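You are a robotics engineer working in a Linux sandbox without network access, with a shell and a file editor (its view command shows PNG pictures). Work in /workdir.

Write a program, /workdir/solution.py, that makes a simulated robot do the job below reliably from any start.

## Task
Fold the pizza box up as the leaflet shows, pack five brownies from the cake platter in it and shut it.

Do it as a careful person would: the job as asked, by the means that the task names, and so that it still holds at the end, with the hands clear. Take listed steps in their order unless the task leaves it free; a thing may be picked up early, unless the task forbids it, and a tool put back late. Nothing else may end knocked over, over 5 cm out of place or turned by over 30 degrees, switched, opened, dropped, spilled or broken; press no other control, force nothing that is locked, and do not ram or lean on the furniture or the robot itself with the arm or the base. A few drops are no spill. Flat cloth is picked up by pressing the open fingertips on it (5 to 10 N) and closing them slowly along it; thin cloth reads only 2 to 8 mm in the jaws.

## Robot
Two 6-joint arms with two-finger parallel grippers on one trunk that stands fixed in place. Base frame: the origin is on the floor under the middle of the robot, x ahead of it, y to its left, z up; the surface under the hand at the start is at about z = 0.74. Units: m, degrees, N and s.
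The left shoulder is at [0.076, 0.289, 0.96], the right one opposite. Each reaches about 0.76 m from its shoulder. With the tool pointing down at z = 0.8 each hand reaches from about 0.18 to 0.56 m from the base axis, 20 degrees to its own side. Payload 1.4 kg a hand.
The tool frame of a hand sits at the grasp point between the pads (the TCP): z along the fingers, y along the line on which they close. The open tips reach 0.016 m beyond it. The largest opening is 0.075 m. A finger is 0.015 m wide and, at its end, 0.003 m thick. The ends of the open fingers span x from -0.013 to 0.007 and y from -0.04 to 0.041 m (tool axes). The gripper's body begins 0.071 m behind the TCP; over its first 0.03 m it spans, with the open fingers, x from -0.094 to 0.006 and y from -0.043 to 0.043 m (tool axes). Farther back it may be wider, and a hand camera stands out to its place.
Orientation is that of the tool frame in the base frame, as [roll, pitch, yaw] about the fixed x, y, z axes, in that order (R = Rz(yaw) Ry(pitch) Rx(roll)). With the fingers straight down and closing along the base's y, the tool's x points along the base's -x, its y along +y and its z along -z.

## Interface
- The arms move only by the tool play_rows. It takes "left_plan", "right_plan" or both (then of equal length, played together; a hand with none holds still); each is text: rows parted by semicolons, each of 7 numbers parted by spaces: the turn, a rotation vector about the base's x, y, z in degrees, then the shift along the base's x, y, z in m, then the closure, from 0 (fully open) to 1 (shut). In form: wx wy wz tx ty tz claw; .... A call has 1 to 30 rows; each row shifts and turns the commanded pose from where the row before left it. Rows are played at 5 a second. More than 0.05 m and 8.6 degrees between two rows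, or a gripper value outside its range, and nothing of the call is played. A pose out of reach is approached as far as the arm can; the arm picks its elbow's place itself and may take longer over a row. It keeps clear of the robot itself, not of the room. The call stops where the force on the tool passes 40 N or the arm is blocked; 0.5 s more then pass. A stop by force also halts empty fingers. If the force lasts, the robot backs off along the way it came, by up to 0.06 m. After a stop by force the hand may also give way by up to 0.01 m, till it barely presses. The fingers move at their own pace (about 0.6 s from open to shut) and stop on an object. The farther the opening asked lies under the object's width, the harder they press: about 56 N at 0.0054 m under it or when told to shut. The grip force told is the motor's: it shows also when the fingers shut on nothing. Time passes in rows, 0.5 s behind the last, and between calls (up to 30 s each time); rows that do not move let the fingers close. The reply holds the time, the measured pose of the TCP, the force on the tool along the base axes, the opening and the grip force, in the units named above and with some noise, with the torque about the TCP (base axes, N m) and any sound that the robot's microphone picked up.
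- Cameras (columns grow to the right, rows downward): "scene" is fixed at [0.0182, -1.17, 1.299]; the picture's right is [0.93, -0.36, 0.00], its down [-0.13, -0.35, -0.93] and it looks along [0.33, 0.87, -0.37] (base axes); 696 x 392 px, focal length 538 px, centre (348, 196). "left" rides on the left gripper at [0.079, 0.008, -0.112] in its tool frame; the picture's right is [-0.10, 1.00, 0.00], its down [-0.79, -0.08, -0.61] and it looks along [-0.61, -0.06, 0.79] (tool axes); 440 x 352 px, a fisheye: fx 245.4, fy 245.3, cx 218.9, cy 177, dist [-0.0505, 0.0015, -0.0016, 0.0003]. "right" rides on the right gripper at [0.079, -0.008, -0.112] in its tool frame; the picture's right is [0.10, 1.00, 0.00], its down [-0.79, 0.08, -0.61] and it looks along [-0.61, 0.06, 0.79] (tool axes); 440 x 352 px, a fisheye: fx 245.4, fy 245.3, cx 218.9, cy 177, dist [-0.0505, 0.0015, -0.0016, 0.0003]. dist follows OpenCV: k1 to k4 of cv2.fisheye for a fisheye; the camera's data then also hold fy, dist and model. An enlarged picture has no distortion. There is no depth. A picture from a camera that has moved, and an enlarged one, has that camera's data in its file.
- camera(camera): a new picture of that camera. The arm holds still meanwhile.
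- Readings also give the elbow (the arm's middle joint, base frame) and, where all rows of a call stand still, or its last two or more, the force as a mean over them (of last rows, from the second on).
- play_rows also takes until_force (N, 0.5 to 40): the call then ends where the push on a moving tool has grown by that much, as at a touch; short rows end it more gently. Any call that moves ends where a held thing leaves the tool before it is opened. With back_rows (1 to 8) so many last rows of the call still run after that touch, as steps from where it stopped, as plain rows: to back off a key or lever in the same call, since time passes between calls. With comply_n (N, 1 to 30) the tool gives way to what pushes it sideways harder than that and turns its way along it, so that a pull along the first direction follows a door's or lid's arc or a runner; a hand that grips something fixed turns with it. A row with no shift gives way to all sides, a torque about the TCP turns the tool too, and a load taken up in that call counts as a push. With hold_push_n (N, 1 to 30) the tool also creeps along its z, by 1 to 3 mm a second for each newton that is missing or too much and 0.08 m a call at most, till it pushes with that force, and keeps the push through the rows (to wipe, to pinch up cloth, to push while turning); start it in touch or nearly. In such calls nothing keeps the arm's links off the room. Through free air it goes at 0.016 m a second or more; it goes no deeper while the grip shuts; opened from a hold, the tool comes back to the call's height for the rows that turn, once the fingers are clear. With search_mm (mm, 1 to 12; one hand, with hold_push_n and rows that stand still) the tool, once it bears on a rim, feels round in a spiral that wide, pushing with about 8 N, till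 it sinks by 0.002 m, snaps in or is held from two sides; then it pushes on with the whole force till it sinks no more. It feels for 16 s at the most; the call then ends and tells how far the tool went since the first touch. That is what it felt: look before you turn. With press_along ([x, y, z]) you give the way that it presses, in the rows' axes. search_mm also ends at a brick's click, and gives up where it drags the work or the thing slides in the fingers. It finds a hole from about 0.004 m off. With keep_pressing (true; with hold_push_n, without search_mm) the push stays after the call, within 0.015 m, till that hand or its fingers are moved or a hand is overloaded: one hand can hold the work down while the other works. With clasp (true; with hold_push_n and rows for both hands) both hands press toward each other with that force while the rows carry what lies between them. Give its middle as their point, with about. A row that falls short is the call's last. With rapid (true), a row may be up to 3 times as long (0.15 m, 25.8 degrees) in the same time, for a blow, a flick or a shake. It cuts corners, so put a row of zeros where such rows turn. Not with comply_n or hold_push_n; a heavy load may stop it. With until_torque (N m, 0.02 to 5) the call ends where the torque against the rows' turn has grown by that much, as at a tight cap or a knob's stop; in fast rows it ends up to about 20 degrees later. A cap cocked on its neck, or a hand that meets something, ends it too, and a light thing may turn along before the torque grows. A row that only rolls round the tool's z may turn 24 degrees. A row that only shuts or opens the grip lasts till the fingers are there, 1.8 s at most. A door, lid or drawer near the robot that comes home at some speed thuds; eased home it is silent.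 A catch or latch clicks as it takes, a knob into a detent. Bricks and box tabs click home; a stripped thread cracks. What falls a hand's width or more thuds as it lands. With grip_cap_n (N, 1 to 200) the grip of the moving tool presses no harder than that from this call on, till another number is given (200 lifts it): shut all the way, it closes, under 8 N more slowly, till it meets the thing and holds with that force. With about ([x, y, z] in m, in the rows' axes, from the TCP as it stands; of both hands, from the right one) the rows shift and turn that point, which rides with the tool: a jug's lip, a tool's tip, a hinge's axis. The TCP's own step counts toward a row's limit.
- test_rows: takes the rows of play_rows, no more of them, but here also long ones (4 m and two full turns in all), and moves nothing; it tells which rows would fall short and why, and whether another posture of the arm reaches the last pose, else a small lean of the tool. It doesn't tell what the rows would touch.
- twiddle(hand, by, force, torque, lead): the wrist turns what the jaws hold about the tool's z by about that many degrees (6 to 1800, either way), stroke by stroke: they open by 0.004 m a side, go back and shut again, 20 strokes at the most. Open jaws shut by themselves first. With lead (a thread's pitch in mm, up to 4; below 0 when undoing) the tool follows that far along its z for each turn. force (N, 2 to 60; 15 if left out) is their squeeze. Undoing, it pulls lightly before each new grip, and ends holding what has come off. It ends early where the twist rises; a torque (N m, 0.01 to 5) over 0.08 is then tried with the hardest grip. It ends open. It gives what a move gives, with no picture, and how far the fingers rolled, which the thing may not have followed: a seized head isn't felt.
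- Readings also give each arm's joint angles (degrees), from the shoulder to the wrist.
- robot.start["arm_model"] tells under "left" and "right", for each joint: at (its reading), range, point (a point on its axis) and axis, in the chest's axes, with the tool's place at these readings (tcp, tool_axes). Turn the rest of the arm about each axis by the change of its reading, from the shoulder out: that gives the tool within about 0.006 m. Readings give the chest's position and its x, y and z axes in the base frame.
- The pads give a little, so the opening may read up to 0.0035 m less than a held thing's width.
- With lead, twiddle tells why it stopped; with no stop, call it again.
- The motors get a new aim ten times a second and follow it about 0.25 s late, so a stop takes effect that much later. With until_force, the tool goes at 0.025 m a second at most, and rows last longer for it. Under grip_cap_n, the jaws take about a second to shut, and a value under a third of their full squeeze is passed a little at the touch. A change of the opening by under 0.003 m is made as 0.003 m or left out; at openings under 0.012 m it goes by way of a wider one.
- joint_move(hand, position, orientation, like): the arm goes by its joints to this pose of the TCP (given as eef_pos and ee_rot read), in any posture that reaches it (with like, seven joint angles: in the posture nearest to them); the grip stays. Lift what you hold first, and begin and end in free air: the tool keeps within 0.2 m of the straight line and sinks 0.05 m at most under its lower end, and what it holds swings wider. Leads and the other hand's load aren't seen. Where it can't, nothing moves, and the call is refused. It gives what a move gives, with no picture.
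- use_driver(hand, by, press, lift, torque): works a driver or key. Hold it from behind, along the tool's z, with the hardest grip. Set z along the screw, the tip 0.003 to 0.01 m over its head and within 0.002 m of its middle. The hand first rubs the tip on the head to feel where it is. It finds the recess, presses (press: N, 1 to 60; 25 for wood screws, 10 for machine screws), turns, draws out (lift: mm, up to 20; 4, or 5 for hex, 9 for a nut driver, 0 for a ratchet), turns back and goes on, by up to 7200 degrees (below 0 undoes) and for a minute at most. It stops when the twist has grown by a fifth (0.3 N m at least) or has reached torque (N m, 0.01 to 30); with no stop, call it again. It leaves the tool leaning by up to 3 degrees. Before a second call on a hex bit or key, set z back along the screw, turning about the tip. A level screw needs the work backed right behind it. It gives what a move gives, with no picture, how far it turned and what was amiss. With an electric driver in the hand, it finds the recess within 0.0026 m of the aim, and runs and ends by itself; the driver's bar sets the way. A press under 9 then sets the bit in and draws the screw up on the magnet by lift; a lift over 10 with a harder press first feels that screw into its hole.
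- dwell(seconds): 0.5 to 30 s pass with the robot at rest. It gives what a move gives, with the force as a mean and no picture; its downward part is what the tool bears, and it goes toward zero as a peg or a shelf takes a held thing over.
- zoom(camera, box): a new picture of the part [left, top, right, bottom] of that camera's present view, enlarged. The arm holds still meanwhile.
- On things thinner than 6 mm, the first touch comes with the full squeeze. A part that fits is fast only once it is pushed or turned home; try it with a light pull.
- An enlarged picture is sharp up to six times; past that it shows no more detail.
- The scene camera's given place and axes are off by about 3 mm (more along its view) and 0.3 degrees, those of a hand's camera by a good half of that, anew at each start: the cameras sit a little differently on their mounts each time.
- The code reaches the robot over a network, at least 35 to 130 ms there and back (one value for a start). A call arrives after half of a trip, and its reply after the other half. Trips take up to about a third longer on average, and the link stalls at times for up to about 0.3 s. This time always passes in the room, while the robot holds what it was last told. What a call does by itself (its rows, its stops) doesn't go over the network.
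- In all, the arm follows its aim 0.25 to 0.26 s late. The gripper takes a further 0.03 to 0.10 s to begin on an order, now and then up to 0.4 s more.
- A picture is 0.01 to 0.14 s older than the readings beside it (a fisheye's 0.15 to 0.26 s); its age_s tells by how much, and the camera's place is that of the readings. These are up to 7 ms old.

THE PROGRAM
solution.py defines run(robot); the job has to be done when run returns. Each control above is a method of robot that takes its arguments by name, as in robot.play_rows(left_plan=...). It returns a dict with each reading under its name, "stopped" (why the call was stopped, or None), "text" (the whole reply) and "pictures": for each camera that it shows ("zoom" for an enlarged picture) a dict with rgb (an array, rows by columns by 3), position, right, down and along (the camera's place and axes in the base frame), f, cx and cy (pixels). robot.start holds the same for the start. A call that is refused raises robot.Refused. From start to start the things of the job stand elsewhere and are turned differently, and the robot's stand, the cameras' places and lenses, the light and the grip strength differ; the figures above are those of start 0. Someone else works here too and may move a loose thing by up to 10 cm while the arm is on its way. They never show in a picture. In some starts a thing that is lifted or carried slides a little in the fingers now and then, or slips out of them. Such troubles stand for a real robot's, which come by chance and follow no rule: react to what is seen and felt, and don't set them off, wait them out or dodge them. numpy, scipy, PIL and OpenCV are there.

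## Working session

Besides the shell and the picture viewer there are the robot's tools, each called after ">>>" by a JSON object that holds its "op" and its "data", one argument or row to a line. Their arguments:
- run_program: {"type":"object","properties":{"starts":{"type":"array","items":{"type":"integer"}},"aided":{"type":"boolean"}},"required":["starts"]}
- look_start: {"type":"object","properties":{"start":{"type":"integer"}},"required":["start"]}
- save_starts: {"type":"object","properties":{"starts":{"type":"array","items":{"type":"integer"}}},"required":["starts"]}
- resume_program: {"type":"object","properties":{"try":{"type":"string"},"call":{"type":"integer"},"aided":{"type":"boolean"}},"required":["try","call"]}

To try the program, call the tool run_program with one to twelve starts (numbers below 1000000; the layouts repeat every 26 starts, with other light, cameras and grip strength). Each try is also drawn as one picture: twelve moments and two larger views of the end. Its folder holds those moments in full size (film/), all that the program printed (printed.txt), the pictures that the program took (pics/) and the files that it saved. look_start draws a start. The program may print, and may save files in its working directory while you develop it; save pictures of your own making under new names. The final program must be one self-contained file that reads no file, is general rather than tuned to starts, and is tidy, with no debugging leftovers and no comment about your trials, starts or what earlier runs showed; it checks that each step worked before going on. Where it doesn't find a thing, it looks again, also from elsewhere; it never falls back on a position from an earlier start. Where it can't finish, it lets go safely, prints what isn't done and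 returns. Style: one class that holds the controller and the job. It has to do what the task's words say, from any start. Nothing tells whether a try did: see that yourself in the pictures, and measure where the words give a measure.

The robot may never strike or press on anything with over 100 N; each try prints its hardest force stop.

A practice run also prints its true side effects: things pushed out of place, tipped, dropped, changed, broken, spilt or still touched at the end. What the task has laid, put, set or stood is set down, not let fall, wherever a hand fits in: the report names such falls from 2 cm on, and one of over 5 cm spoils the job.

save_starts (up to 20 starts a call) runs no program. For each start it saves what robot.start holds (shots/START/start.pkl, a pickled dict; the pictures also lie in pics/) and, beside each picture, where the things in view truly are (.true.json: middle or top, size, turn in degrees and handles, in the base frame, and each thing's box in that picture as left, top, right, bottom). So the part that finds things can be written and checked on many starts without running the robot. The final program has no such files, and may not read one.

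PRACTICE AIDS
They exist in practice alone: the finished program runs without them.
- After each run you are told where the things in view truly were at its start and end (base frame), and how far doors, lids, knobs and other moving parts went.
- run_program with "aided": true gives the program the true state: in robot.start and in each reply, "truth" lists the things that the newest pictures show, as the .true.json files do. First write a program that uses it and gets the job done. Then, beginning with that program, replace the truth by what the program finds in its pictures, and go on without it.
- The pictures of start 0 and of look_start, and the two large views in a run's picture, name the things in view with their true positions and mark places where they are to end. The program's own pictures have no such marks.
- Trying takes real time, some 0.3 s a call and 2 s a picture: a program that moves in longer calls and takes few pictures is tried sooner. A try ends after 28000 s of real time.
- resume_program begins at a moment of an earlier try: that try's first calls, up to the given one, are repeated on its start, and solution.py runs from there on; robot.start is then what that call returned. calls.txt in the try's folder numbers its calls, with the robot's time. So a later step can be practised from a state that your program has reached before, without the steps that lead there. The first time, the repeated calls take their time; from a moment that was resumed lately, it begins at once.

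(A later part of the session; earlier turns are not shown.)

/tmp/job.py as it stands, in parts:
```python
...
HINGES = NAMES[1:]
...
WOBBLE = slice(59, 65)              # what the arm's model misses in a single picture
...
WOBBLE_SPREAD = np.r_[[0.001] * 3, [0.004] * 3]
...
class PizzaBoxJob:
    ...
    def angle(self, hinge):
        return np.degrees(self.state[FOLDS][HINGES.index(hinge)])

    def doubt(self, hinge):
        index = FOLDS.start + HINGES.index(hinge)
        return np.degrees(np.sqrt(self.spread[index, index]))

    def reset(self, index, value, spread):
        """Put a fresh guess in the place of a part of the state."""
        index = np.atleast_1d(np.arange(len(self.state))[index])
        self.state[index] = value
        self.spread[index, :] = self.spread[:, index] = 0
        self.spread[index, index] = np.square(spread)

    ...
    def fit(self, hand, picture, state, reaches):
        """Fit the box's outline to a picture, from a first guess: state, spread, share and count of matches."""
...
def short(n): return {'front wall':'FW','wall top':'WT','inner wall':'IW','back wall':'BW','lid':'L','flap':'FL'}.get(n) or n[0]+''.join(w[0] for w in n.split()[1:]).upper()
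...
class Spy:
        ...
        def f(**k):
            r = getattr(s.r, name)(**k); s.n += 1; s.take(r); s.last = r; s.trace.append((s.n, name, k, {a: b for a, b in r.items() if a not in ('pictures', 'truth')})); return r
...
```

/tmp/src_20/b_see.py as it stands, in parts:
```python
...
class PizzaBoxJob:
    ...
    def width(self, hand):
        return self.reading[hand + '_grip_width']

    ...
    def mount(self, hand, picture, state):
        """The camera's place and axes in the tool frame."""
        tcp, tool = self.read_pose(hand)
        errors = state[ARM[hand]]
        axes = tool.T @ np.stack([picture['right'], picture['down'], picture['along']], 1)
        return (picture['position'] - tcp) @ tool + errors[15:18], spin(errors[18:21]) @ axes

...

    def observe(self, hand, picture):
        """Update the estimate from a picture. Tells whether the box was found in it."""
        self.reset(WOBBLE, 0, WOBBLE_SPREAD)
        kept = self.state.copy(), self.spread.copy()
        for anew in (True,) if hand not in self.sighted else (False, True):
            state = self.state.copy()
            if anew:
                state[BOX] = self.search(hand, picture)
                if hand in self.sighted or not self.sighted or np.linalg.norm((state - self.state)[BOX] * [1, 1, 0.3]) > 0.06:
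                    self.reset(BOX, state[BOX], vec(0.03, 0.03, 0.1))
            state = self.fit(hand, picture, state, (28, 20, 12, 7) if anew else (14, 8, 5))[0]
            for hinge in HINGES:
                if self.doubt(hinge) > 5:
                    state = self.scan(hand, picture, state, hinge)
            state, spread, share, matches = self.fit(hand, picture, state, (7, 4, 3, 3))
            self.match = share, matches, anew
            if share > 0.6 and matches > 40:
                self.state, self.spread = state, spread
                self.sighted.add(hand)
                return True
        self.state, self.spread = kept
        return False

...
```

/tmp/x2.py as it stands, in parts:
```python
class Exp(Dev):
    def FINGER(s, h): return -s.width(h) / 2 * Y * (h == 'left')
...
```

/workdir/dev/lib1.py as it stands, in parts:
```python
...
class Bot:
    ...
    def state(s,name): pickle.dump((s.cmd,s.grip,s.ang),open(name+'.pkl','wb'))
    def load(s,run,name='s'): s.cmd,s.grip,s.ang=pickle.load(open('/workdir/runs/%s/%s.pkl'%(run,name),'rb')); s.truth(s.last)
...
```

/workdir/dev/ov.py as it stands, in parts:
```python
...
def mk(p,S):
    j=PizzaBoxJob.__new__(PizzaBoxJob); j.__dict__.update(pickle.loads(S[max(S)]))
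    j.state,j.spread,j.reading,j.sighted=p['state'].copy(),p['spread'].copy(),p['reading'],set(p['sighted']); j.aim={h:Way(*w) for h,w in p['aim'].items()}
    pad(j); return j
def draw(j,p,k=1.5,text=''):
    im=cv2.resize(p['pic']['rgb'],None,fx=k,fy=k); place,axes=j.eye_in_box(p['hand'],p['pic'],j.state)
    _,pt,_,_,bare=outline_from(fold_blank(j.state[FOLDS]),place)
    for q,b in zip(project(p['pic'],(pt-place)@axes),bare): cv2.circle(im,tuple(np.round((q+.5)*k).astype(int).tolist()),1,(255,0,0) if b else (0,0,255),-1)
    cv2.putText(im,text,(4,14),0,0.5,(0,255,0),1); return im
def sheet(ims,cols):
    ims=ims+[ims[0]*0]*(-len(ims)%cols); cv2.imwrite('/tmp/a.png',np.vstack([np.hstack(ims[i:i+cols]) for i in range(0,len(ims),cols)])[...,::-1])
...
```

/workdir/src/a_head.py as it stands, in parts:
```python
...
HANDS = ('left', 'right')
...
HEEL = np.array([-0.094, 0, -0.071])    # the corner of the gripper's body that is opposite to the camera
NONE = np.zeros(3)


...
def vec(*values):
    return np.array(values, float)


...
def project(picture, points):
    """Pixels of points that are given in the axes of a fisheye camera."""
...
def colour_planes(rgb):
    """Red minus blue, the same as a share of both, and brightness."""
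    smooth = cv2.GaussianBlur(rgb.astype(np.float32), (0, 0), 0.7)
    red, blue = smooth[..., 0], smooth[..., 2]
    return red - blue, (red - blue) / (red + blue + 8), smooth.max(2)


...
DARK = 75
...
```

```bash
cd /workdir; cat dev/wrap.py; cat dev/mk.sh; cat dev/lg.sh; cat /tmp/e.py /tmp/e5.py /tmp/x2.py
```

```text
# ---------------------------------------------------------------- DEV
import os, sys, pickle, glob, traceback
np.set_printoptions(precision=1, suppress=True, linewidth=220)
START = int(re.findall(r'start(\d+)', os.getcwd())[-1]) if 'start' in os.getcwd() else -1
START_DRY = '/dry' in os.getcwd()
def short(n): return {'front wall':'FW','wall top':'WT','inner wall':'IW','back wall':'BW','lid':'L','flap':'FL'}.get(n) or n[0]+''.join(w[0] for w in n.split()[1:]).upper()
def own(n): return n[10:].replace('left', 'far').replace('right', 'near').replace('lid wing', 'wing').replace('lid flap', 'flap')
def pad(j):
    n = TILT + 1 - len(j.state); j.state = np.pad(j.state, (0, n)); j.spread = np.pad(j.spread, (0, n))
class Spy:
    def __init__(s, robot):
        s.r, s.start, s.n, s.Refused = robot, robot.start, 0, robot.Refused
        s.ang, s.seen, s.box, s.br, s.t, s.tilt = {}, {}, None, [], 0, 0; s.trace = [(0, 'start', {}, {a: b for a, b in robot.start.items() if a not in ('pictures', 'truth')})]; s.take(robot.start)
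    def take(s, r):
        s.t = r.get('time_s', s.t); T = r.get('truth') or []
        s.seen = {own(t['name']): t['now'] for t in T if 'now' in t}; s.ang.update(s.seen)
        for t in T:
            if t['name'] == 'pizza box': s.box = vec(*t['centre'][:2], (t['yaw'] + 360) % 360 - 180); s.tilt = t['tilt']
        b = [t for t in T if t['name'] == 'brownie']
        if b: s.br = b
    def __getattr__(s, name):
        def f(**k):
            r = getattr(s.r, name)(**k); s.n += 1; s.take(r); s.last = r; s.trace.append((s.n, name, k, {a: b for a, b in r.items() if a not in ('pictures', 'truth')})); return r
        return f
class Dev(PizzaBoxJob):
    SAVE = None
    def __init__(s, robot, resume=None):
        s.out = open('log.txt', 'w', buffering=1); s.snaps = {}; s.pics = []; s.told = {}
        super().__init__(Spy(robot))
        if resume:
            S = pickle.load(open(glob.glob('/workdir/runs/%s_start%d' % (resume, START))[0] + '/snaps.pkl', 'rb'))
            t = min(S, key=lambda t: abs(t - robot.start['time_s'])); d = pickle.loads(S[t]); s.robot.n = d.pop('n'); s.robot.ang = {**d.pop('ang'), **s.robot.ang}
            d['aim'] = {h: Way(*w) for h, w in d['aim'].items()}; d['bracing'] = set(d['bracing']); s.__dict__.update(d); pad(s); s.snaps[t] = S[t]; s.say('resumed at call', s.robot.n, 't', t, robot.start['time_s'])
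    def say(s, *a): print(*a, file=s.out)
    def keep(s):
        d = {k: v for k, v in s.__dict__.items() if k not in ('robot', 'out', 'snaps', 'pics', 'told', 'hold', 'out_dir')}
        d['aim'] = {h: tuple(w) for h, w in s.aim.items()}
        d['reading'] = {k: v for k, v in s.reading.items() if k != 'pictures'}
        s.snaps[s.robot.t] = pickle.dumps({**d, 'n': s.robot.n, 'ang': dict(s.robot.ang)})
    def where(s):
        fr = [f for f in traceback.extract_stack() if f.name not in ('move', 'where', 'observe', 'head', 'settle', 'glide', 'look', 'plan', '<module>', 'run', 'main')]
        return '%s:%d' % (fr[-1].name[:9], fr[-1].lineno) if fr else ''
    def head(s):
        R = s.robot; ch = {n: v for n, v in R.seen.items() if abs(v - s.told.get(n, 0)) >= 1}; s.told.update(ch)
        b = '' if R.box is None else ' B%.0f,%.0f,%.1f%s' % (R.box[0] * 1e3, R.box[1] * 1e3, R.box[2], ' tilt%s' % R.tilt if R.tilt else '')
        if b == s.told.get('b'): b = ''
        else: s.told['b'] = b
        return '#%d t%.0f %s%s %s' % (R.n, R.t, s.where(), b, ' '.join('%s=%.0f' % (short(n), v) for n, v in ch.items()))
    def move(s, plans, *a, **k):
        ok = super().move(plans, *a, **k); o = ''
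        if START_DRY:
            for h, w in plans.items():
                m = s.margin(h, stack(w))
                if m.min() < 2: o += ' MARG%s%.0f@%d/%d' % (h[0], m.min(), m.argmin(), len(m))
            g = s.between(s.occupied('left', s.aim['left'], True), s.occupied('right', s.aim['right'], True))
            if g < 5: o += ' GAP%.0f' % g
        for h in plans:
            p, T = s.in_box(h, TIP + (s.FINGER(h) if hasattr(s, 'FINGER') else 0)); F = np.array(s.reading[h + '_contact_force']) @ s.box_frame()[1]
            o += ' |%s %.0f,%.0f,%.0f w%.1f g%.0f F%.0f,%.0f,%.0f' % (h[0], *p * 1e3, s.width(h) * 1e3, s.reading[h + '_gripper_force'], *F)
        x = [l for l in s.reading['text'].split('\n') if 'out of reach' in l or 'ound' in l[:8] or 'hear' in l or 'lick' in l]
        s.say(s.head() + o, (s.reading['stopped'] or '')[-110:], *[l[-150:] for l in x]); s.keep()
        return ok
    def rebase(s, *a, **k):
        super().rebase(*a, **k)
        if len(s.aim) == 2: s.keep()
    def observe(s, hand, picture):
        s.pics.append(dict(n=s.robot.n, hand=hand, pic=picture, state=s.state.copy(), spread=s.spread.copy(), reading={k: v for k, v in s.reading.items() if k not in ('pictures', 'truth')}, aim=dict(s.aim), sighted=set(s.sighted), ang=dict(s.robot.ang), box=s.robot.box))
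        ok = super().observe(hand, picture); R = s.robot; e = s.state[BOX]
        A = ' '.join('%s~%.0f(%.0f)±%.0f' % (short(n), s.angle(n), R.ang.get(n, 0), s.doubt(n)) for n in HINGES if max(abs(s.angle(n)), abs(R.ang.get(n, 0))) > 1.5)
        s.say(s.head(), 'SEE', hand[0], 'ok' if ok else 'FAIL', '%.2f %d %s' % (s.match[0], s.match[1], 'anew' * s.match[2]), 'est %.0f,%.0f,%.1f' % (e[0] * 1e3, e[1] * 1e3, np.degrees(e[2])), A); s.keep()
        return ok
    def plan(s, choices, places=None, *a):
        import time; t = time.process_time(); sc, c, p = r = super().plan(choices, places, *a); A = getattr(c.phases, 'args', ())[:4]
        eul = lambda T: Rotation.from_matrix(T @ np.diag([-1., 1, -1])).as_euler('zxy', degrees=True).round()
        if len(choices) > 1 or places is not None or s.where().startswith('arrange'): s.say('PLAN', s.where(), 's%.0f %s %s' % (sc, (p * [1e3, 1e3, 57.3]).round() if places is not None else '-', c.hand[0]), *[eul(x) if np.ndim(x) == 2 else x for x in A], 'cpu%.1f' % (time.process_time() - t))
        if sc < 0 and places is None and s.where().startswith('arrange'):
            for c2 in choices[:3]: s.say('   WHY', s.why(c2.hand, stack([w for ph in c2.phases() for w in ph])))
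        return r
    def why(s, hand, way):
        q, give, spare = s.motor_angles(hand, way); tcp, tool, *_, balls = forward(s.root[hand], q + give); hull = tcp[..., None, :] + HULL @ undo(tool)
        P = dict(ledge=1e3 * (outside(hull, *LEDGE) - LEDGE_GAP - 0.012 * (np.abs(hull[..., 1]) > 0.22)).min(-1), col=1e3 * (outside(hull - s.root[hand], *COLUMN).min(-1) - LEDGE_GAP), spare=1e3 * spare, table=s.over_table(way), all=s.margin(hand, way))
        for k, v in enumerate(np.degrees(np.minimum(q + give - JOINT_RANGE[:, 0], JOINT_RANGE[:, 1] - q - give)).T): P['j%d' % (k + 1)] = v
        return ' '.join('%s%.0f@%d' % (k + '=', v.min(), v.argmin()) for k, v in P.items() if v.min() < 8)
    def settle(s, plans, tolerance=0.002, **k):
        ok = super().settle(plans, tolerance, **k)
        if not ok: s.say('MISS', *['%s %.0f' % (h[0], 1e3 * np.linalg.norm(s.aim[h].tcp - w[-1].tcp)) for h, w in plans.items()])
        return ok
    def go(s, last=99):
        s.stage = getattr(s, 'stage', 0)
        for name, step in s.steps()[s.stage:last]:
            step(); s.stage += 1; s.mark('stage%d' % s.stage)
            if s.stage == 1: s.say('EDGES table %.3f platter %.3f loose' % (s.table_edge, s.platter_edge), np.array(s.loose) * [1e3, 1e3, 1, 10])
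            pickle.dump(s.snaps, open('snaps.pkl', 'wb'))
    def mark(s, tag):
        R = s.robot; m = 'MARK %s #%d t%.0f ' % (tag, R.n, R.t) + ' '.join('%s=%.0f' % (short(n), v) for n, v in R.ang.items() if abs(v) > 1.5); s.say(m); START >= 0 and print(m if tag in ('stop', 'end') else ' '.join(m.split()[1:4]), end='; '); s.keep()
def main(robot, steps, resume=None, cls=None, retire=False):
    j = (cls or Dev)(robot, resume)
    try: steps(j)
    except GiveUp as e: print('GIVEUP', e); j.say('GIVEUP', e)
    except Exception: print(traceback.format_exc()[-700:]); j.say(traceback.format_exc())
    if retire:
        try: j.mark('stop'); j.retire()
        except Exception: print(traceback.format_exc()[-700:]); j.say(traceback.format_exc())
    j.mark('end'); pickle.dump(j.robot.trace, open('trace.pkl', 'wb')); pickle.dump(j.snaps, open('snaps.pkl', 'wb')); pickle.dump([{**p, 'aim': {h: tuple(w) for h, w in p['aim'].items()}} for p in j.pics], open('pics.pkl', 'wb'))
#!/bin/bash
cd /workdir; cat src/[a-y]_*.py dev/wrap.py $1 > solution.py; cp solution.py /tmp/job.py; python3 -m py_compile solution.py && rm -rf __pycache__
#!/bin/bash
# lg.sh RUN START FROM TO [regex]: compact log
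awk -v a=$3 -v b=$4 '/^#[0-9]+ /{n=substr($1,2)+0} n>=a&&n<=b' /workdir/runs/$1_start$2/log.txt | grep -E "${5:-.}" | sed -E 's/ g[0-9]{2} / /g; s/ g0 / /g; s/ w0.0//g; s/ w7[45]\.[0-9]//g; s/(left|right) hand out of reach.*(would meet the|joint) ([a-z0-9]+).*short by ([0-9.]+) m.*/OOR \3 \4/; s/ t[0-9]+ / /; s/:[0-9]+//; s/ cpu.*//; s/[a-zA-Z]+~-?[01]\(-?[012]\)±[0-9]+ ?//g; s/ +/ /g' | cut -c1-${W:-150}
def run(robot): main(robot, lambda j: j.go(), retire=True)
class Exp(Dev):
    def FINGER(s, h): return -s.width(h) / 2 * Y * (h == 'left' and s.stage == 4)
    def roll(s):
        s.rolls = getattr(s, 'rolls', 0) + 1
        if s.rolls > 2: raise GiveUp('two rolls failed')
        r = super().roll(); s.mark('roll'); return r
def run(robot): main(robot, lambda j: j.go(5), cls=Exp)
class Exp(Dev):
    def FINGER(s, h): return -s.width(h) / 2 * Y * (h == 'left')
def steps(j):
    j.go(1); j.lift_inner_wall(); j.mark('pinch')
    j.settle({'left': j.arrange([Choice(0, 'left', j.roll_phases)], braced=True).phases()[0]}, 0.002)
    j.stroke(HOOK[:6], still=0); j.stroke(HOOK[6:8], still=0); j.stroke(HOOK[8:], still=0); j.stroke(DUCK, 0.025, 0); j.mark('hook'); j.stroke(RAISE[:1]); j.stroke(RAISE[1:])
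def run(robot): main(robot, steps, cls=Exp)
```

```bash
cd /workdir; W=170 dev/lg.sh 062 8 28 50; echo; W=170 dev/lg.sh 062 23 0 50; ls runs | grep 062
```

```text
#28 arrange SEE l ok 0.83 101 est 278,-87,-9.0 IW~-4(-0)±2
#29 pinch |l -22,138,15 F0,0,-0 
#30 pinch |l -22,138,3 F-0,-0,17 
#31 pinch |l -24,139,3 g1 F0,-3,24 
#32 pinch B287,-81,-9.0 |l -23,139,3 w66.4 F0,-0,24 
#33 pinch B287,-82,-9.0 IW=17 WT=27 |l -25,145,6 w58.7 g7 F-2,5,22 
#34 pinch IW=2 WT=8 |l -21,139,87 F0,-1,-1 
#35 pinch SEE l ok 0.84 102 est 278,-85,-9.1 WT~1(8)±2 IW~8(2)±3
MARK pinch #35 WT=8 IW=2
PLAN arrange s12 - l
#36 arrange |l -7,222,59 F1,-0,0 
#37 arrange SEE l ok 0.70 59 est 279,-87,-9.1 WT~1(8)±2 IW~8(2)±2
#38 brace |r -14,-76,23 F0,-1,1 
#39 brace |r -17,-78,10 F-0,1,1 OOR robot 0.006
#40 brace SEE l ok 0.84 58 est 280,-89,-8.9 WT~1(8)±2 IW~7(2)±3
#41 steps |l -8,220,11 F-0,0,2 
#42 stroke B284,-111,-9.0 tilt2 IW=4 WT=9 BW=1 FW=1 nBE=1 |l -8,178,26 F0,0,-1 
#43 stroke B284,-116,-9.0 BW=0 |l -6,143,52 F-1,1,0 
#44 stroke |l -6,103,59 F1,-1,1 
#45 stroke |l -7,172,5 F-1,0,1 
MARK hook #45 WT=9 IW=4
#46 stroke B280,-136,-9.0 FW=0 |l -9,149,2 F-0,1,0 
#47 stroke B274,-174,-9.0 tilt3 IW=8 WT=16 FW=9 BW=3 nBE=2 |l -9,100,46 F-1,1,-2 
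MARK end #47 WT=16 FW=9 IW=8 BW=3 nBE=2

#2 park B452,36,-7.0 |r -129,-505,224 F1,0,-0 
#3 overhead |l -150,-62,203 F0,1,-1 
#4 survey SEE l FAIL 0.44 129 anew est 430,55,0.0 
#5 overhead |l -149,8,203 F0,-1,-0 
#6 survey SEE l FAIL 0.59 157 anew est 430,55,0.0 
#7 overhead |l -153,164,214 F1,0,0 
#8 survey SEE l FAIL 0.30 62 anew est 430,55,0.0 
#9 overhead |l -143,-91,184 F-1,2,0 
#10 survey SEE l FAIL 0.50 153 anew est 430,55,0.0 
#11 overhead |l -64,129,183 F2,-1,0 
#12 survey SEE l FAIL 0.52 77 anew est 430,55,0.0 
GIVEUP the box is not to be seen
MARK end #12 
062_start0
062_start13
062_start21
062_start23
062_start3
062_start5
062_start7
062_start8
```

```bash
cd /workdir; ls dev; cat > /tmp/v1.py <<'E'
import pickle, cv2, numpy as np, sys
P=pickle.load(open('/workdir/runs/062_start23/pics.pkl','rb'))
ims=[p['pic']['rgb'] for p in P][:4]
im=np.vstack([np.hstack(ims[:2]),np.hstack(ims[2:4])])
cv2.imwrite('/tmp/a.png',im[...,::-1])
E
python3 /tmp/v1.py
```

```text
arm_arm.pkl
cal1.pkl
cal1.py
cal2.py
cal20.pkl
cal3.py
ev.py
exp0.py
fake.py
flap.py
kin0.py
ko.py
ko2.py
ko3.py
leaflet.png
lg.sh
lib0.py
lib1.py
lib2.py
mk.sh
mont.py
old
ov.py
pin.py
pin2.py
pinch0.py
rep
show.py
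snap.py
stitch.py
strokes.py
sub.py
top.png
trace.py
vis0.py
wl.py
wrap.py
```

View /tmp/a.png

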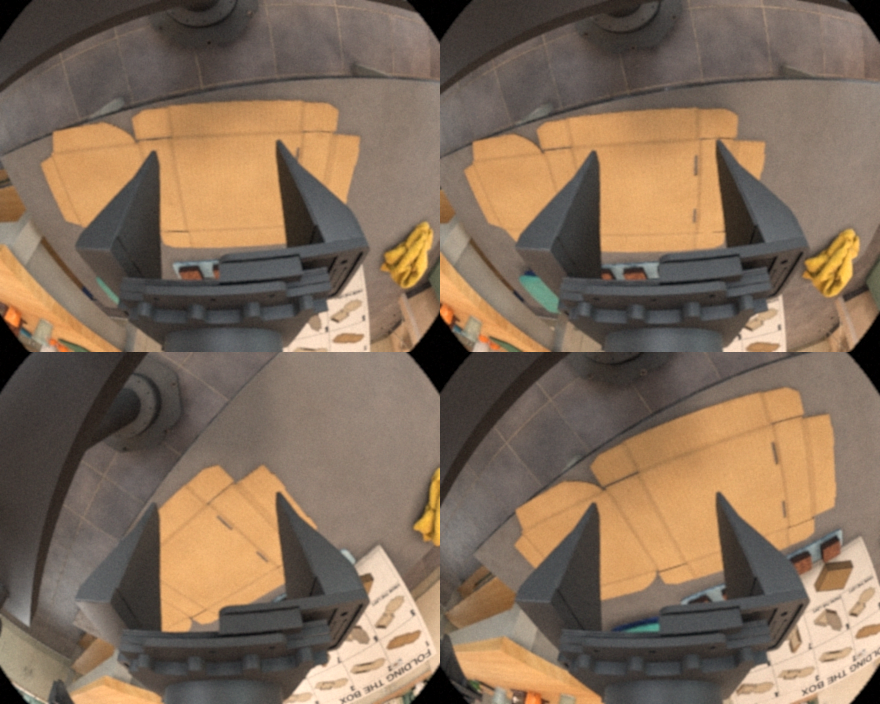

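```bash
cd /workdir; ls shots | tr '\n' ' '; cat > /tmp/v2.py <<'E'
import pickle, cv2, numpy as np, sys, glob
exec(open('/workdir/src/a_head.py').read())
out=[]
for d in sorted(glob.glob('shots/*/start.pkl'), key=lambda s:int(s.split('/')[1])):
    S=pickle.load(open(d,'rb')); line=d.split('/')[1]
    for h in HANDS:
        rgb=S['pictures'][h]['rgb']; grey=rgb[300:,170:280].mean((0,1))
        rgb=np.clip(rgb*grey.mean()/grey,0,255).astype(np.uint8)
        t,w,l=colour_planes(rgb)
        sub=(slice(40,250),slice(60,380))
        ww=w[sub][l[sub]>DARK]
        hist,e=np.histogram(ww,np.arange(-0.2,0.7,0.01))
        c=(e[1:]+e[:-1])/2
        hs=np.convolve(hist,[1,2,1],'same')
        card=c[c>0.2][hs[c>0.2].argmax()]; tab=c[c<0.2][hs[c<0.2].argmax()]
        line+=' %s %.2f/%.2f'%(h[0],card,tab)
    out.append(line)
print(' | '.join(out))
E
python3 /tmp/v2.py
```

```text
0 1 10 11 12 13 14 15 16 17 18 19 2 20 21 22 23 24 25 3 4 5 6 7 8 9 0 l 0.25/0.04 r 0.25/0.03 | 1 l 0.24/0.01 r 0.25/0.02 | 2 l 0.27/0.04 r 0.28/0.04 | 3 l 0.29/0.04 r 0.29/0.04 | 4 l 0.23/0.03 r 0.22/0.02 | 5 l 0.21/0.01 r 0.21/0.20 | 6 l 0.51/0.07 r 0.31/0.08 | 7 l 0.24/0.01 r 0.24/0.03 | 8 l 0.27/0.04 r 0.26/0.04 | 9 l 0.25/0.02 r 0.25/0.03 | 10 l 0.26/0.03 r 0.27/0.05 | 11 l 0.25/0.03 r 0.24/0.01 | 12 l 0.28/0.03 r 0.28/0.06 | 13 l 0.26/0.05 r 0.26/0.04 | 14 l 0.26/0.04 r 0.27/0.05 | 15 l 0.27/0.03 r 0.25/0.02 | 16 l 0.26/0.04 r 0.26/0.04 | 17 l 0.25/0.04 r 0.25/0.04 | 18 l 0.25/0.03 r 0.25/0.04 | 19 l 0.30/0.07 r 0.27/0.04 | 20 l 0.21/0.04 r 0.23/0.03 | 21 l 0.27/0.06 r 0.29/0.08 | 22 l 0.33/0.09 r 0.30/0.07 | 23 l 0.35/0.12 r 0.34/0.10 | 24 l 0.23/0.06 r 0.28/0.07 | 25 l 0.47/0.03 r 0.27/0.06
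```

>>> {"op": "save_starts", "data": {
  "starts": [200,201,202,203,204,205,206,207,208,209,210,211,212,213,214,215,216,217,218,219]
}}

```text
shots/200: start.pkl, pics/000_scene.true.json, pics/000_right.true.json, pics/000_left.true.json
shots/201: start.pkl, pics/000_scene.true.json, pics/000_right.true.json, pics/000_left.true.json
shots/202: start.pkl, pics/000_scene.true.json, pics/000_right.true.json, pics/000_left.true.json
shots/203: start.pkl, pics/000_scene.true.json, pics/000_right.true.json, pics/000_left.true.json
shots/204: start.pkl, pics/000_scene.true.json, pics/000_right.true.json, pics/000_left.true.json
shots/205: start.pkl, pics/000_scene.true.json, pics/000_right.true.json, pics/000_left.true.json
shots/206: start.pkl, pics/000_scene.true.json, pics/000_right.true.json, pics/000_left.true.json
shots/207: start.pkl, pics/000_scene.true.json, pics/000_right.true.json, pics/000_left.true.json
shots/208: start.pkl, pics/000_scene.true.json, pics/000_right.true.json, pics/000_left.true.json
shots/209: start.pkl, pics/000_scene.true.json, pics/000_right.true.json, pics/000_left.true.json
shots/210: start.pkl, pics/000_scene.true.json, pics/000_right.true.json, pics/000_left.true.json
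shots/211: start.pkl, pics/000_scene.true.json, pics/000_right.true.json, pics/000_left.true.json
shots/212: start.pkl, pics/000_scene.true.json, pics/000_right.true.json, pics/000_left.true.json
shots/213: start.pkl, pics/000_scene.true.json, pics/000_right.true.json, pics/000_left.true.json
shots/214: start.pkl, pics/000_scene.true.json, pics/000_right.true.json, pics/000_left.true.json
shots/215: start.pkl, pics/000_scene.true.json, pics/000_right.true.json, pics/000_left.true.json
shots/216: start.pkl, pics/000_scene.true.json, pics/000_right.true.json, pics/000_left.true.json
shots/217: start.pkl, pics/000_scene.true.json, pics/000_right.true.json, pics/000_left.true.json
shots/218: start.pkl, pics/000_scene.true.json, pics/000_right.true.json, pics/000_left.true.json
shots/219: start.pkl, pics/000_scene.true.json, pics/000_right.true.json, pics/000_left.true.json
```

```bash
cd /workdir; cat > /tmp/v2.py <<'E'
import pickle, cv2, numpy as np, sys, glob
exec(open('/workdir/src/a_head.py').read())
def balance(rgb):
    gain = 1 / rgb[300:, 170:280].mean((0, 1)); gain/=gain.mean()
    red, green, blue = np.moveaxis(cv2.GaussianBlur(rgb[40:250, 60:380] * gain, (0, 0), 1), -1, 0)
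    warmth = (red - blue) / (red + blue + 8)
    card = (warmth > 0.17) & (warmth < 0.42) & (red > 110) & (np.abs(green - blue - 0.56 * (red - blue)) < 0.12 * (red - blue))
    m=np.median(warmth[card])
    return gain*(1+(0.26-m)*vec(1,0,-1)/(1-0.26*m)), m, card.sum(), np.median(((green-blue)/(red-blue+1e-6))[card]), np.median(red[card])
out=[]
for d in sorted(glob.glob('shots/*/start.pkl'), key=lambda s:int(s.split('/')[1])):
    S=pickle.load(open(d,'rb')); line=d.split('/')[1]
    for h in HANDS:
        rgb=S['pictures'][h]['rgb']; g,m,n,hue,R=balance(rgb)
        rgb=np.clip(rgb*g,0,255).astype(np.uint8)
        t,w,l=colour_planes(rgb)
        sub=(slice(40,250),slice(60,380))
        ww=w[sub][l[sub]>DARK]
        hist,e=np.histogram(ww,np.arange(-0.2,0.7,0.01))
        c=(e[1:]+e[:-1])/2
        hs=np.convolve(hist,[1,2,1],'same')
        tab=c[c<0.14][hs[c<0.14].argmax()]
        line+=' %.0f/%.0f n%d h%.0f R%.0f'%(m*100,tab*100,n/1000,hue*100,R)
    out.append(line)
print(' | '.join(out))
E
python3 /tmp/v2.py
```

```text
0 25/5 n30 h58 R219 25/5 n40 h59 R222 | 1 23/4 n19 h63 R221 25/4 n35 h60 R210 | 2 26/3 n30 h57 R219 28/2 n19 h55 R191 | 3 28/2 n22 h57 R185 29/2 n40 h56 R190 | 4 23/6 n25 h60 R246 31/-3 n12 h55 R150 | 5 20/7 n10 h62 R221 20/8 n30 h62 R210 | 6 27/6 n0 h57 R197 31/2 n35 h54 R198 | 7 23/4 n26 h58 R250 23/6 n23 h58 R191 | 8 26/4 n27 h59 R233 26/4 n30 h60 R230 | 9 24/4 n26 h57 R236 25/4 n39 h56 R200 | 10 25/4 n25 h59 R227 26/5 n31 h58 R245 | 11 25/4 n25 h57 R189 24/3 n33 h56 R200 | 12 27/2 n5 h58 R190 27/5 n33 h57 R222 | 13 25/5 n15 h59 R236 26/5 n34 h58 R213 | 14 26/4 n27 h58 R229 26/4 n35 h59 R197 | 15 26/3 n33 h55 R231 25/3 n9 h55 R209 | 16 25/5 n26 h60 R229 25/5 n42 h60 R231 | 17 25/6 n26 h58 R242 24/6 n42 h60 R235 | 18 25/4 n31 h58 R250 25/5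 n37 h58 R238 | 19 29/3 n28 h55 R210 27/3 n32 h59 R225 | 20 23/7 n17 h61 R250 23/6 n17 h60 R233 | 21 27/5 n22 h57 R247 29/6 n28 h56 R242 | 22 32/3 n35 h55 R222 30/3 n16 h55 R219 | 23 34/3 n24 h50 R221 33/3 n28 h51 R222 | 24 25/6 n20 h59 R259 27/5 n33 h58 R222 | 25 37/-9 n0 h66 R128 26/5 n36 h58 R224 | 200 26/3 n30 h56 R209 25/3 n35 h56 R218 | 201 26/6 n25 h59 R254 25/5 n30 h59 R219 | 202 26/2 n32 h58 R235 25/6 n35 h60 R197 | 203 24/5 n21 h59 R199 24/5 n30 h59 R187 | 204 23/6 n28 h64 R226 23/4 n14 h63 R209 | 205 24/5 n2 h61 R244 25/4 n9 h60 R244 | 206 26/3 n22 h57 R223 25/3 n32 h57 R228 | 207 29/2 n0 h65 R150 25/6 n42 h59 R263 | 208 31/3 n28 h54 R202 30/3 n43 h54 R192 | 209 26/3 n25 h57 R195 26/4 n35 h57 R206 | 210 24/6 n30 h61 R267 26/4 n26 h58 R190 | 211 25/5 n3 h62 R245 26/4 n37 h59 R234 | 212 23/7 n25 h62 R259 26/2 n12 h58 R181 | 213 24/5 n23 h56 R234 24/4 n31 h58 R189 | 214 27/4 n26 h59 R233 27/3 n35 h59 R172 | 215 22/4 n27 h63 R204 21/4 n8 h62 R199 | 216 30/-0 n0 h64 R141 32/3 n30 h54 R185 | 217 26/3 n28 h58 R200 25/3 n40 h62 R212 | 218 26/4 n27 h56 R227 26/5 n32 h56 R237 | 219 23/5 n0 h65 R252 21/6 n33 h66 R189
```

```bash
cd /workdir; for r in 057 058 059 060 061 062; do for d in runs/${r}_*; do [ -f $d/log.txt ] && echo -n "$(basename $d): $(grep -c ' SEE ' $d/log.txt)/$(grep -c 'FAIL' $d/log.txt) "; done; done; echo; grep -H FAIL runs/060_*/log.txt | sed -E 's/runs.060_//; s/.log.txt//' | awk '{print $1,$3,$(4),$5,$6,$7,$8,$9}' | cut -c1-70 | head -60; cat dev/ov.py | head -30
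```

```text
057_start0: 16/0 057_start13: 46/0 057_start14: 24/0 057_start15: 24/0 057_start2: 24/0 057_start22: 24/0 057_start25: 56/0 057_start4: 16/0 057_start6: 61/2 057_start9: 50/0 058_start0: 22/0 058_start1: 22/0 058_start13: 31/1 058_start14: 18/0 058_start15: 28/0 058_start2: 31/1 058_start20: 38/2 058_start22: 36/0 058_start25: 24/5 058_start4: 30/0 058_start6: 31/1 058_start9: 28/0 059_start10: 52/1 059_start11: 53/1 059_start12: 8/5 059_start16: 73/18 059_start17: 55/16 059_start18: 24/0 059_start3: 65/12 059_start5: 75/26 059_start7: 50/11 059_start8: 73/21 060_start12: 41/4 060_start13: 43/18 060_start18: 49/7 060_start19: 43/7 060_start21: 42/6 060_start23: 5/5 060_start3: 45/3 060_start5: 42/3 060_start7: 55/10 060_start8: 52/8 061_start5: 0/0 062_start0: 10/0 062_start13: 16/0 062_start21: 10/0 062_start23: 5/5 062_start3: 12/0 062_start5: 12/0 062_start7: 12/0 062_start8: 12/0 
start12:#57 twist_sid:1091 SEE l FAIL 0.42 58 anew
start12:#136 arrange:877 SEE l FAIL 0.37 27 anew
start12:#148 fold_ear:1153 SEE l FAIL 0.54 77 anew
start12:#190 inspect:1168 SEE l FAIL 0.18 30 anew
start13:#50 arrange:877 SEE l FAIL 0.40 78 anew
start13:#61 pinch:1005 SEE l FAIL 0.48 77 anew
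start13:#65 arrange:877 SEE l FAIL 0.34 60 anew
start13:#74 pinch:1005 SEE l FAIL 0.45 72 anew
start13:#78 arrange:877 SEE l FAIL 0.40 66 anew
start13:#89 pinch:1005 SEE l FAIL 0.48 74 anew
start13:#93 arrange:877 SEE l FAIL 0.39 62 anew
start13:#103 pinch:1005 SEE l FAIL 0.48 73 anew
start13:#107 arrange:877 SEE l FAIL 0.44 73 anew
start13:#116 pinch:1005 SEE l FAIL 0.38 59 anew
start13:#120 arrange:877 SEE l FAIL 0.56 80 anew
start13:#131 pinch:1005 SEE l FAIL 0.56 89 anew
start13:#135 arrange:877 SEE l FAIL 0.55 97 anew
start13:#146 pinch:1005 B207,44,171.0 tilt133 SEE l FAIL 0.00
start13:#148 pinch:1005 SEE l FAIL 0.05 6 anew
start13:#150 pinch:1005 SEE l FAIL 0.26 25 anew
start13:#152 pinch:1005 SEE l FAIL 0.16 16 anew
start13:#154 pinch:1005 B214,42,168.0 tilt134 SEE l FAIL 0.00
start18:#79 pinch:1005 SEE l FAIL 0.35 48 anew
start18:#95 arrange:877 SEE l FAIL 0.26 36 anew
start18:#111 twist_sid:1091 SEE l FAIL 0.35 58 anew
start18:#113 twist_sid:1091 SEE l FAIL 0.24 86 anew
start18:#163 arrange:877 SEE l FAIL 0.20 19 anew
start18:#210 inspect:1168 SEE l FAIL 0.52 62 anew
start18:#239 inspect:1168 SEE l FAIL 0.54 74 anew
start19:#115 arrange:877 SEE l FAIL 0.45 30 anew
start19:#128 arrange:877 SEE l FAIL 0.36 64 anew
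start19:#159 inspect:1168 SEE l FAIL 0.42 81 anew
start19:#161 inspect:1168 SEE l FAIL 0.54 139 anew
start19:#165 arrange:877 SEE l FAIL 0.29 48 anew
start19:#167 arrange:877 SEE l FAIL 0.60 143 anew
start19:#205 inspect:1168 SEE l FAIL 0.40 42 anew
start21:#42 arrange:877 SEE l FAIL 0.41 76 anew
start21:#51 pinch:1005 SEE l FAIL 0.30 46 anew
start21:#55 arrange:877 SEE l FAIL 0.41 64 anew
start21:#134 arrange:877 SEE l FAIL 0.17 22 anew
start21:#175 inspect:1168 SEE l FAIL 0.54 58 anew
start21:#207 inspect:1168 SEE l FAIL 0.13 22 anew
start23:#4 survey:807 SEE l FAIL 0.40 114 anew
start23:#6 survey:807 SEE l FAIL 0.59 159 anew
start23:#8 survey:807 SEE l FAIL 0.21 44 anew
start23:#10 survey:807 SEE l FAIL 0.49 150 anew
start23:#12 survey:807 SEE l FAIL 0.51 75 anew
start3:#159 arrange:877 SEE l FAIL 0.19 25 anew
start3:#204 inspect:1168 SEE l FAIL 0.12 20 anew
start3:#240 inspect:1168 SEE l FAIL 0.38 50 anew
start5:#52 arrange:877 SEE l FAIL 0.38 66 anew
start5:#62 pinch:1005 SEE l FAIL 0.44 73 anew
start5:#213 inspect:1168 SEE l FAIL 0.56 82 anew
start7:#63 arrange:877 SEE l FAIL 0.27 44 anew
start7:#104 arrange:877 SEE l FAIL 0.37 59 anew
start7:#191 arrange:877 SEE l FAIL 0.17 26 anew
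start7:#229 inspect:1168 SEE l FAIL 0.36 80 anew
start7:#231 inspect:1168 SEE l FAIL 0.57 193 anew
start7:#235 arrange:877 SEE l FAIL 0.20 37 anew
start7:#237 arrange:877 SEE l FAIL 0.45 126 anew
# ov.py RUN START CALL[,CALL..] [cols] [scale]: re-run observe on the logged pictures and draw the outline -> /tmp/a.png
import sys,pickle,glob; sys.path.insert(0,'/tmp')
from job import *
def load(run,start):
    d=glob.glob('/workdir/runs/%s_start%s'%(run,start))[0]
    return pickle.load(open(d+'/pics.pkl','rb')),pickle.load(open(d+'/snaps.pkl','rb'))
def mk(p,S):
    j=PizzaBoxJob.__new__(PizzaBoxJob); j.__dict__.update(pickle.loads(S[max(S)]))
    j.state,j.spread,j.reading,j.sighted=p['state'].copy(),p['spread'].copy(),p['reading'],set(p['sighted']); j.aim={h:Way(*w) for h,w in p['aim'].items()}
    pad(j); return j
def draw(j,p,k=1.5,text=''):
    im=cv2.resize(p['pic']['rgb'],None,fx=k,fy=k); place,axes=j.eye_in_box(p['hand'],p['pic'],j.state)
    _,pt,_,_,bare=outline_from(fold_blank(j.state[FOLDS]),place)
    for q,b in zip(project(p['pic'],(pt-place)@axes),bare): cv2.circle(im,tuple(np.round((q+.5)*k).astype(int).tolist()),1,(255,0,0) if b else (0,0,255),-1)
    cv2.putText(im,text,(4,14),0,0.5,(0,255,0),1); return im
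def sheet(ims,cols):
    ims=ims+[ims[0]*0]*(-len(ims)%cols); cv2.imwrite('/tmp/a.png',np.vstack([np.hstack(ims[i:i+cols]) for i in range(0,len(ims),cols)])[...,::-1])
if __name__=='__main__':
    P,S=load(*sys.argv[1:3]); ims=[]
    for n in map(int,sys.argv[3].split(',')):
        p=min(P,key=lambda p:abs(p['n']-n)); j=mk(p,S); ok=j.observe(p['hand'],p['pic']); ims.append(draw(j,p,float(sys.argv[5]) if len(sys.argv)>5 else 1.2,'%d %s'%(p['n'],ok)))
    sheet(ims,int(sys.argv[4]) if len(sys.argv)>4 else 3)
```

```bash
cd /workdir; cat > /tmp/v3.py <<'E'
import sys; sys.path.insert(0,'/workdir/dev')
from ov import *
ims=[]
for a in sys.argv[1:]:
    run,st,n=a.split('/'); P,S=load(run,st); p=min(P,key=lambda p:abs(p['n']-int(n))); j=mk(p,S)
    j.reset(WOBBLE, 0, WOBBLE_SPREAD)
    st_,sp,share,m=j.fit(p['hand'],p['pic'],j.state.copy(),(14,8,5))
    print(a,'%.2f %d'%(share,m),' '.join('%s~%.0f(%.0f)±%.0f' % (short(n), j.angle(n), p['ang'].get(n, 0), j.doubt(n)) for n in HINGES if max(abs(j.angle(n)), abs(p['ang'].get(n, 0))) > 1.5))
    ims.append(draw(j,p,1.15,a))
sheet(ims,3)
E
dev/mk.sh /tmp/e.py; python3 /tmp/v3.py 060/13/50 060/5/52 060/21/42 060/12/136 060/3/159 060/3/204
```

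```text
060/13/50 0.59 130 nS~76(76)±1 nFE~-15(-1)±12 nBE~-15(-1)±2
060/5/52 0.60 126 fS~9(11)±3 nS~77(77)±2 nFE~-14(-3)±3 nBE~-15(-3)±12
060/21/42 0.61 124 nS~76(76)±1 nFE~-15(-3)±12 nBE~-15(-3)±2
060/12/136 0.34 25 WT~2(14)±2 IW~15(3)±3 fS~69(71)±1 fFE~70(66)±1 fBE~94(90)±7 nS~67(69)±3 nBE~86(85)±8
060/3/159 0.41 52 WT~2(5)±2 IW~14(11)±3 fS~71(73)±1 fFE~72(68)±1 fBE~91(87)±3 nS~70(68)±3 nFE~-2(-4)±0 nBE~82(87)±20
060/3/204 0.40 55 FW~70(53)±12 WT~60(34)±8 IW~85(70)±15 fS~75(77)±2 fFE~71(78)±3 fBE~90(87)±4 nS~71(77)±2 nFE~57(78)±19 nBE~80(87)±12
```

View /tmp/a.png

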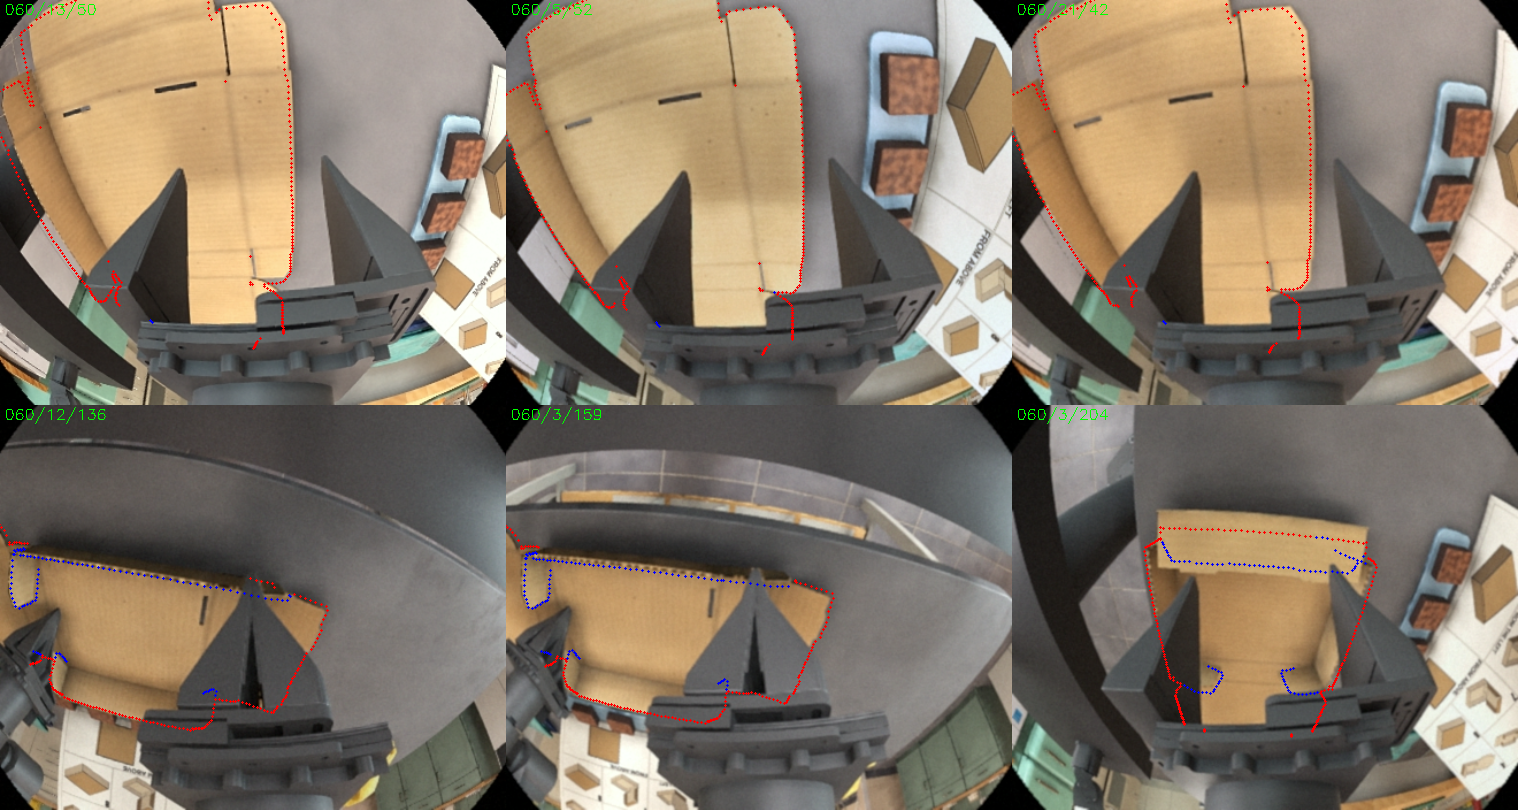

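```bash
cd /workdir; cp -r src /tmp/src_21; cat > /tmp/p1.py <<'E'
exec(open('/tmp/sub.py').read())
sub('b_see.py','''    def observe(self, hand, picture):
        """Update the estimate from a picture. Tells whether the box was found in it."""
        self.reset(WOBBLE, 0, WOBBLE_SPREAD)
''','''    def without_gripper(self, hand, picture):
        """The picture with the hand's own fingers and body blacked out."""
        rgb, (place, axes) = picture['rgb'].copy(), self.mount(hand, picture, self.state)
        for side in (-1, 1):
            corners = (FINGER + self.width(hand) / 2 * Y) * [1, side, 1]
            edges = np.linspace(corners[:, None], corners, 9).reshape(-1, 3)
            cv2.fillConvexPoly(rgb, cv2.convexHull(project(picture, (edges - place) @ axes).astype(np.int32)), 0)
        rgb[250:, 90:375] = 0
        return {**picture, 'rgb': rgb}

    def observe(self, hand, picture):
        """Update the estimate from a picture. Tells whether the box was found in it."""
        picture = self.without_gripper(hand, picture)
        self.reset(WOBBLE, 0, WOBBLE_SPREAD)
''')
sub('a_head.py','''NONE = np.zeros(3)
''','''FINGER = np.array([[x, y, z] for z, xs, ys in ((0.018, (-0.012, 0.009), (-0.002, 0.005)), (-0.06, (-0.06, 0.009), (-0.002, 0.025)))
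                   for x in xs for y in ys])          # the corners of a wedge that holds a finger
NONE = np.zeros(3)
''')
E
python3 /tmp/p1.py; sed -i 's/FINGER(h)/FINGERTIP(h)/; s/'"'FINGER'"'/'"'FINGERTIP'"'/' dev/wrap.py; sed -i 's/def FINGER(/def FINGERTIP(/' /tmp/e5.py /tmp/x2.py; dev/mk.sh /tmp/e.py; cat > /tmp/v4.py <<'E'
import sys; sys.path.insert(0,'/workdir/dev')
from ov import *
ims=[]
for a in sys.argv[1:]:
    run,st,n=a.split('/'); P,S=load(run,st); p=min(P,key=lambda p:abs(p['n']-int(n))); j=mk(p,S)
    m=j.without_gripper(p['hand'],p['pic'])['rgb']; im=p['pic']['rgb'].copy(); im[m.max(2)==0,1]=120; ims.append(im)
sheet(ims,3)
E
python3 /tmp/v4.py 060/13/50 060/12/136 060/3/12
```

```text
(no output)
```

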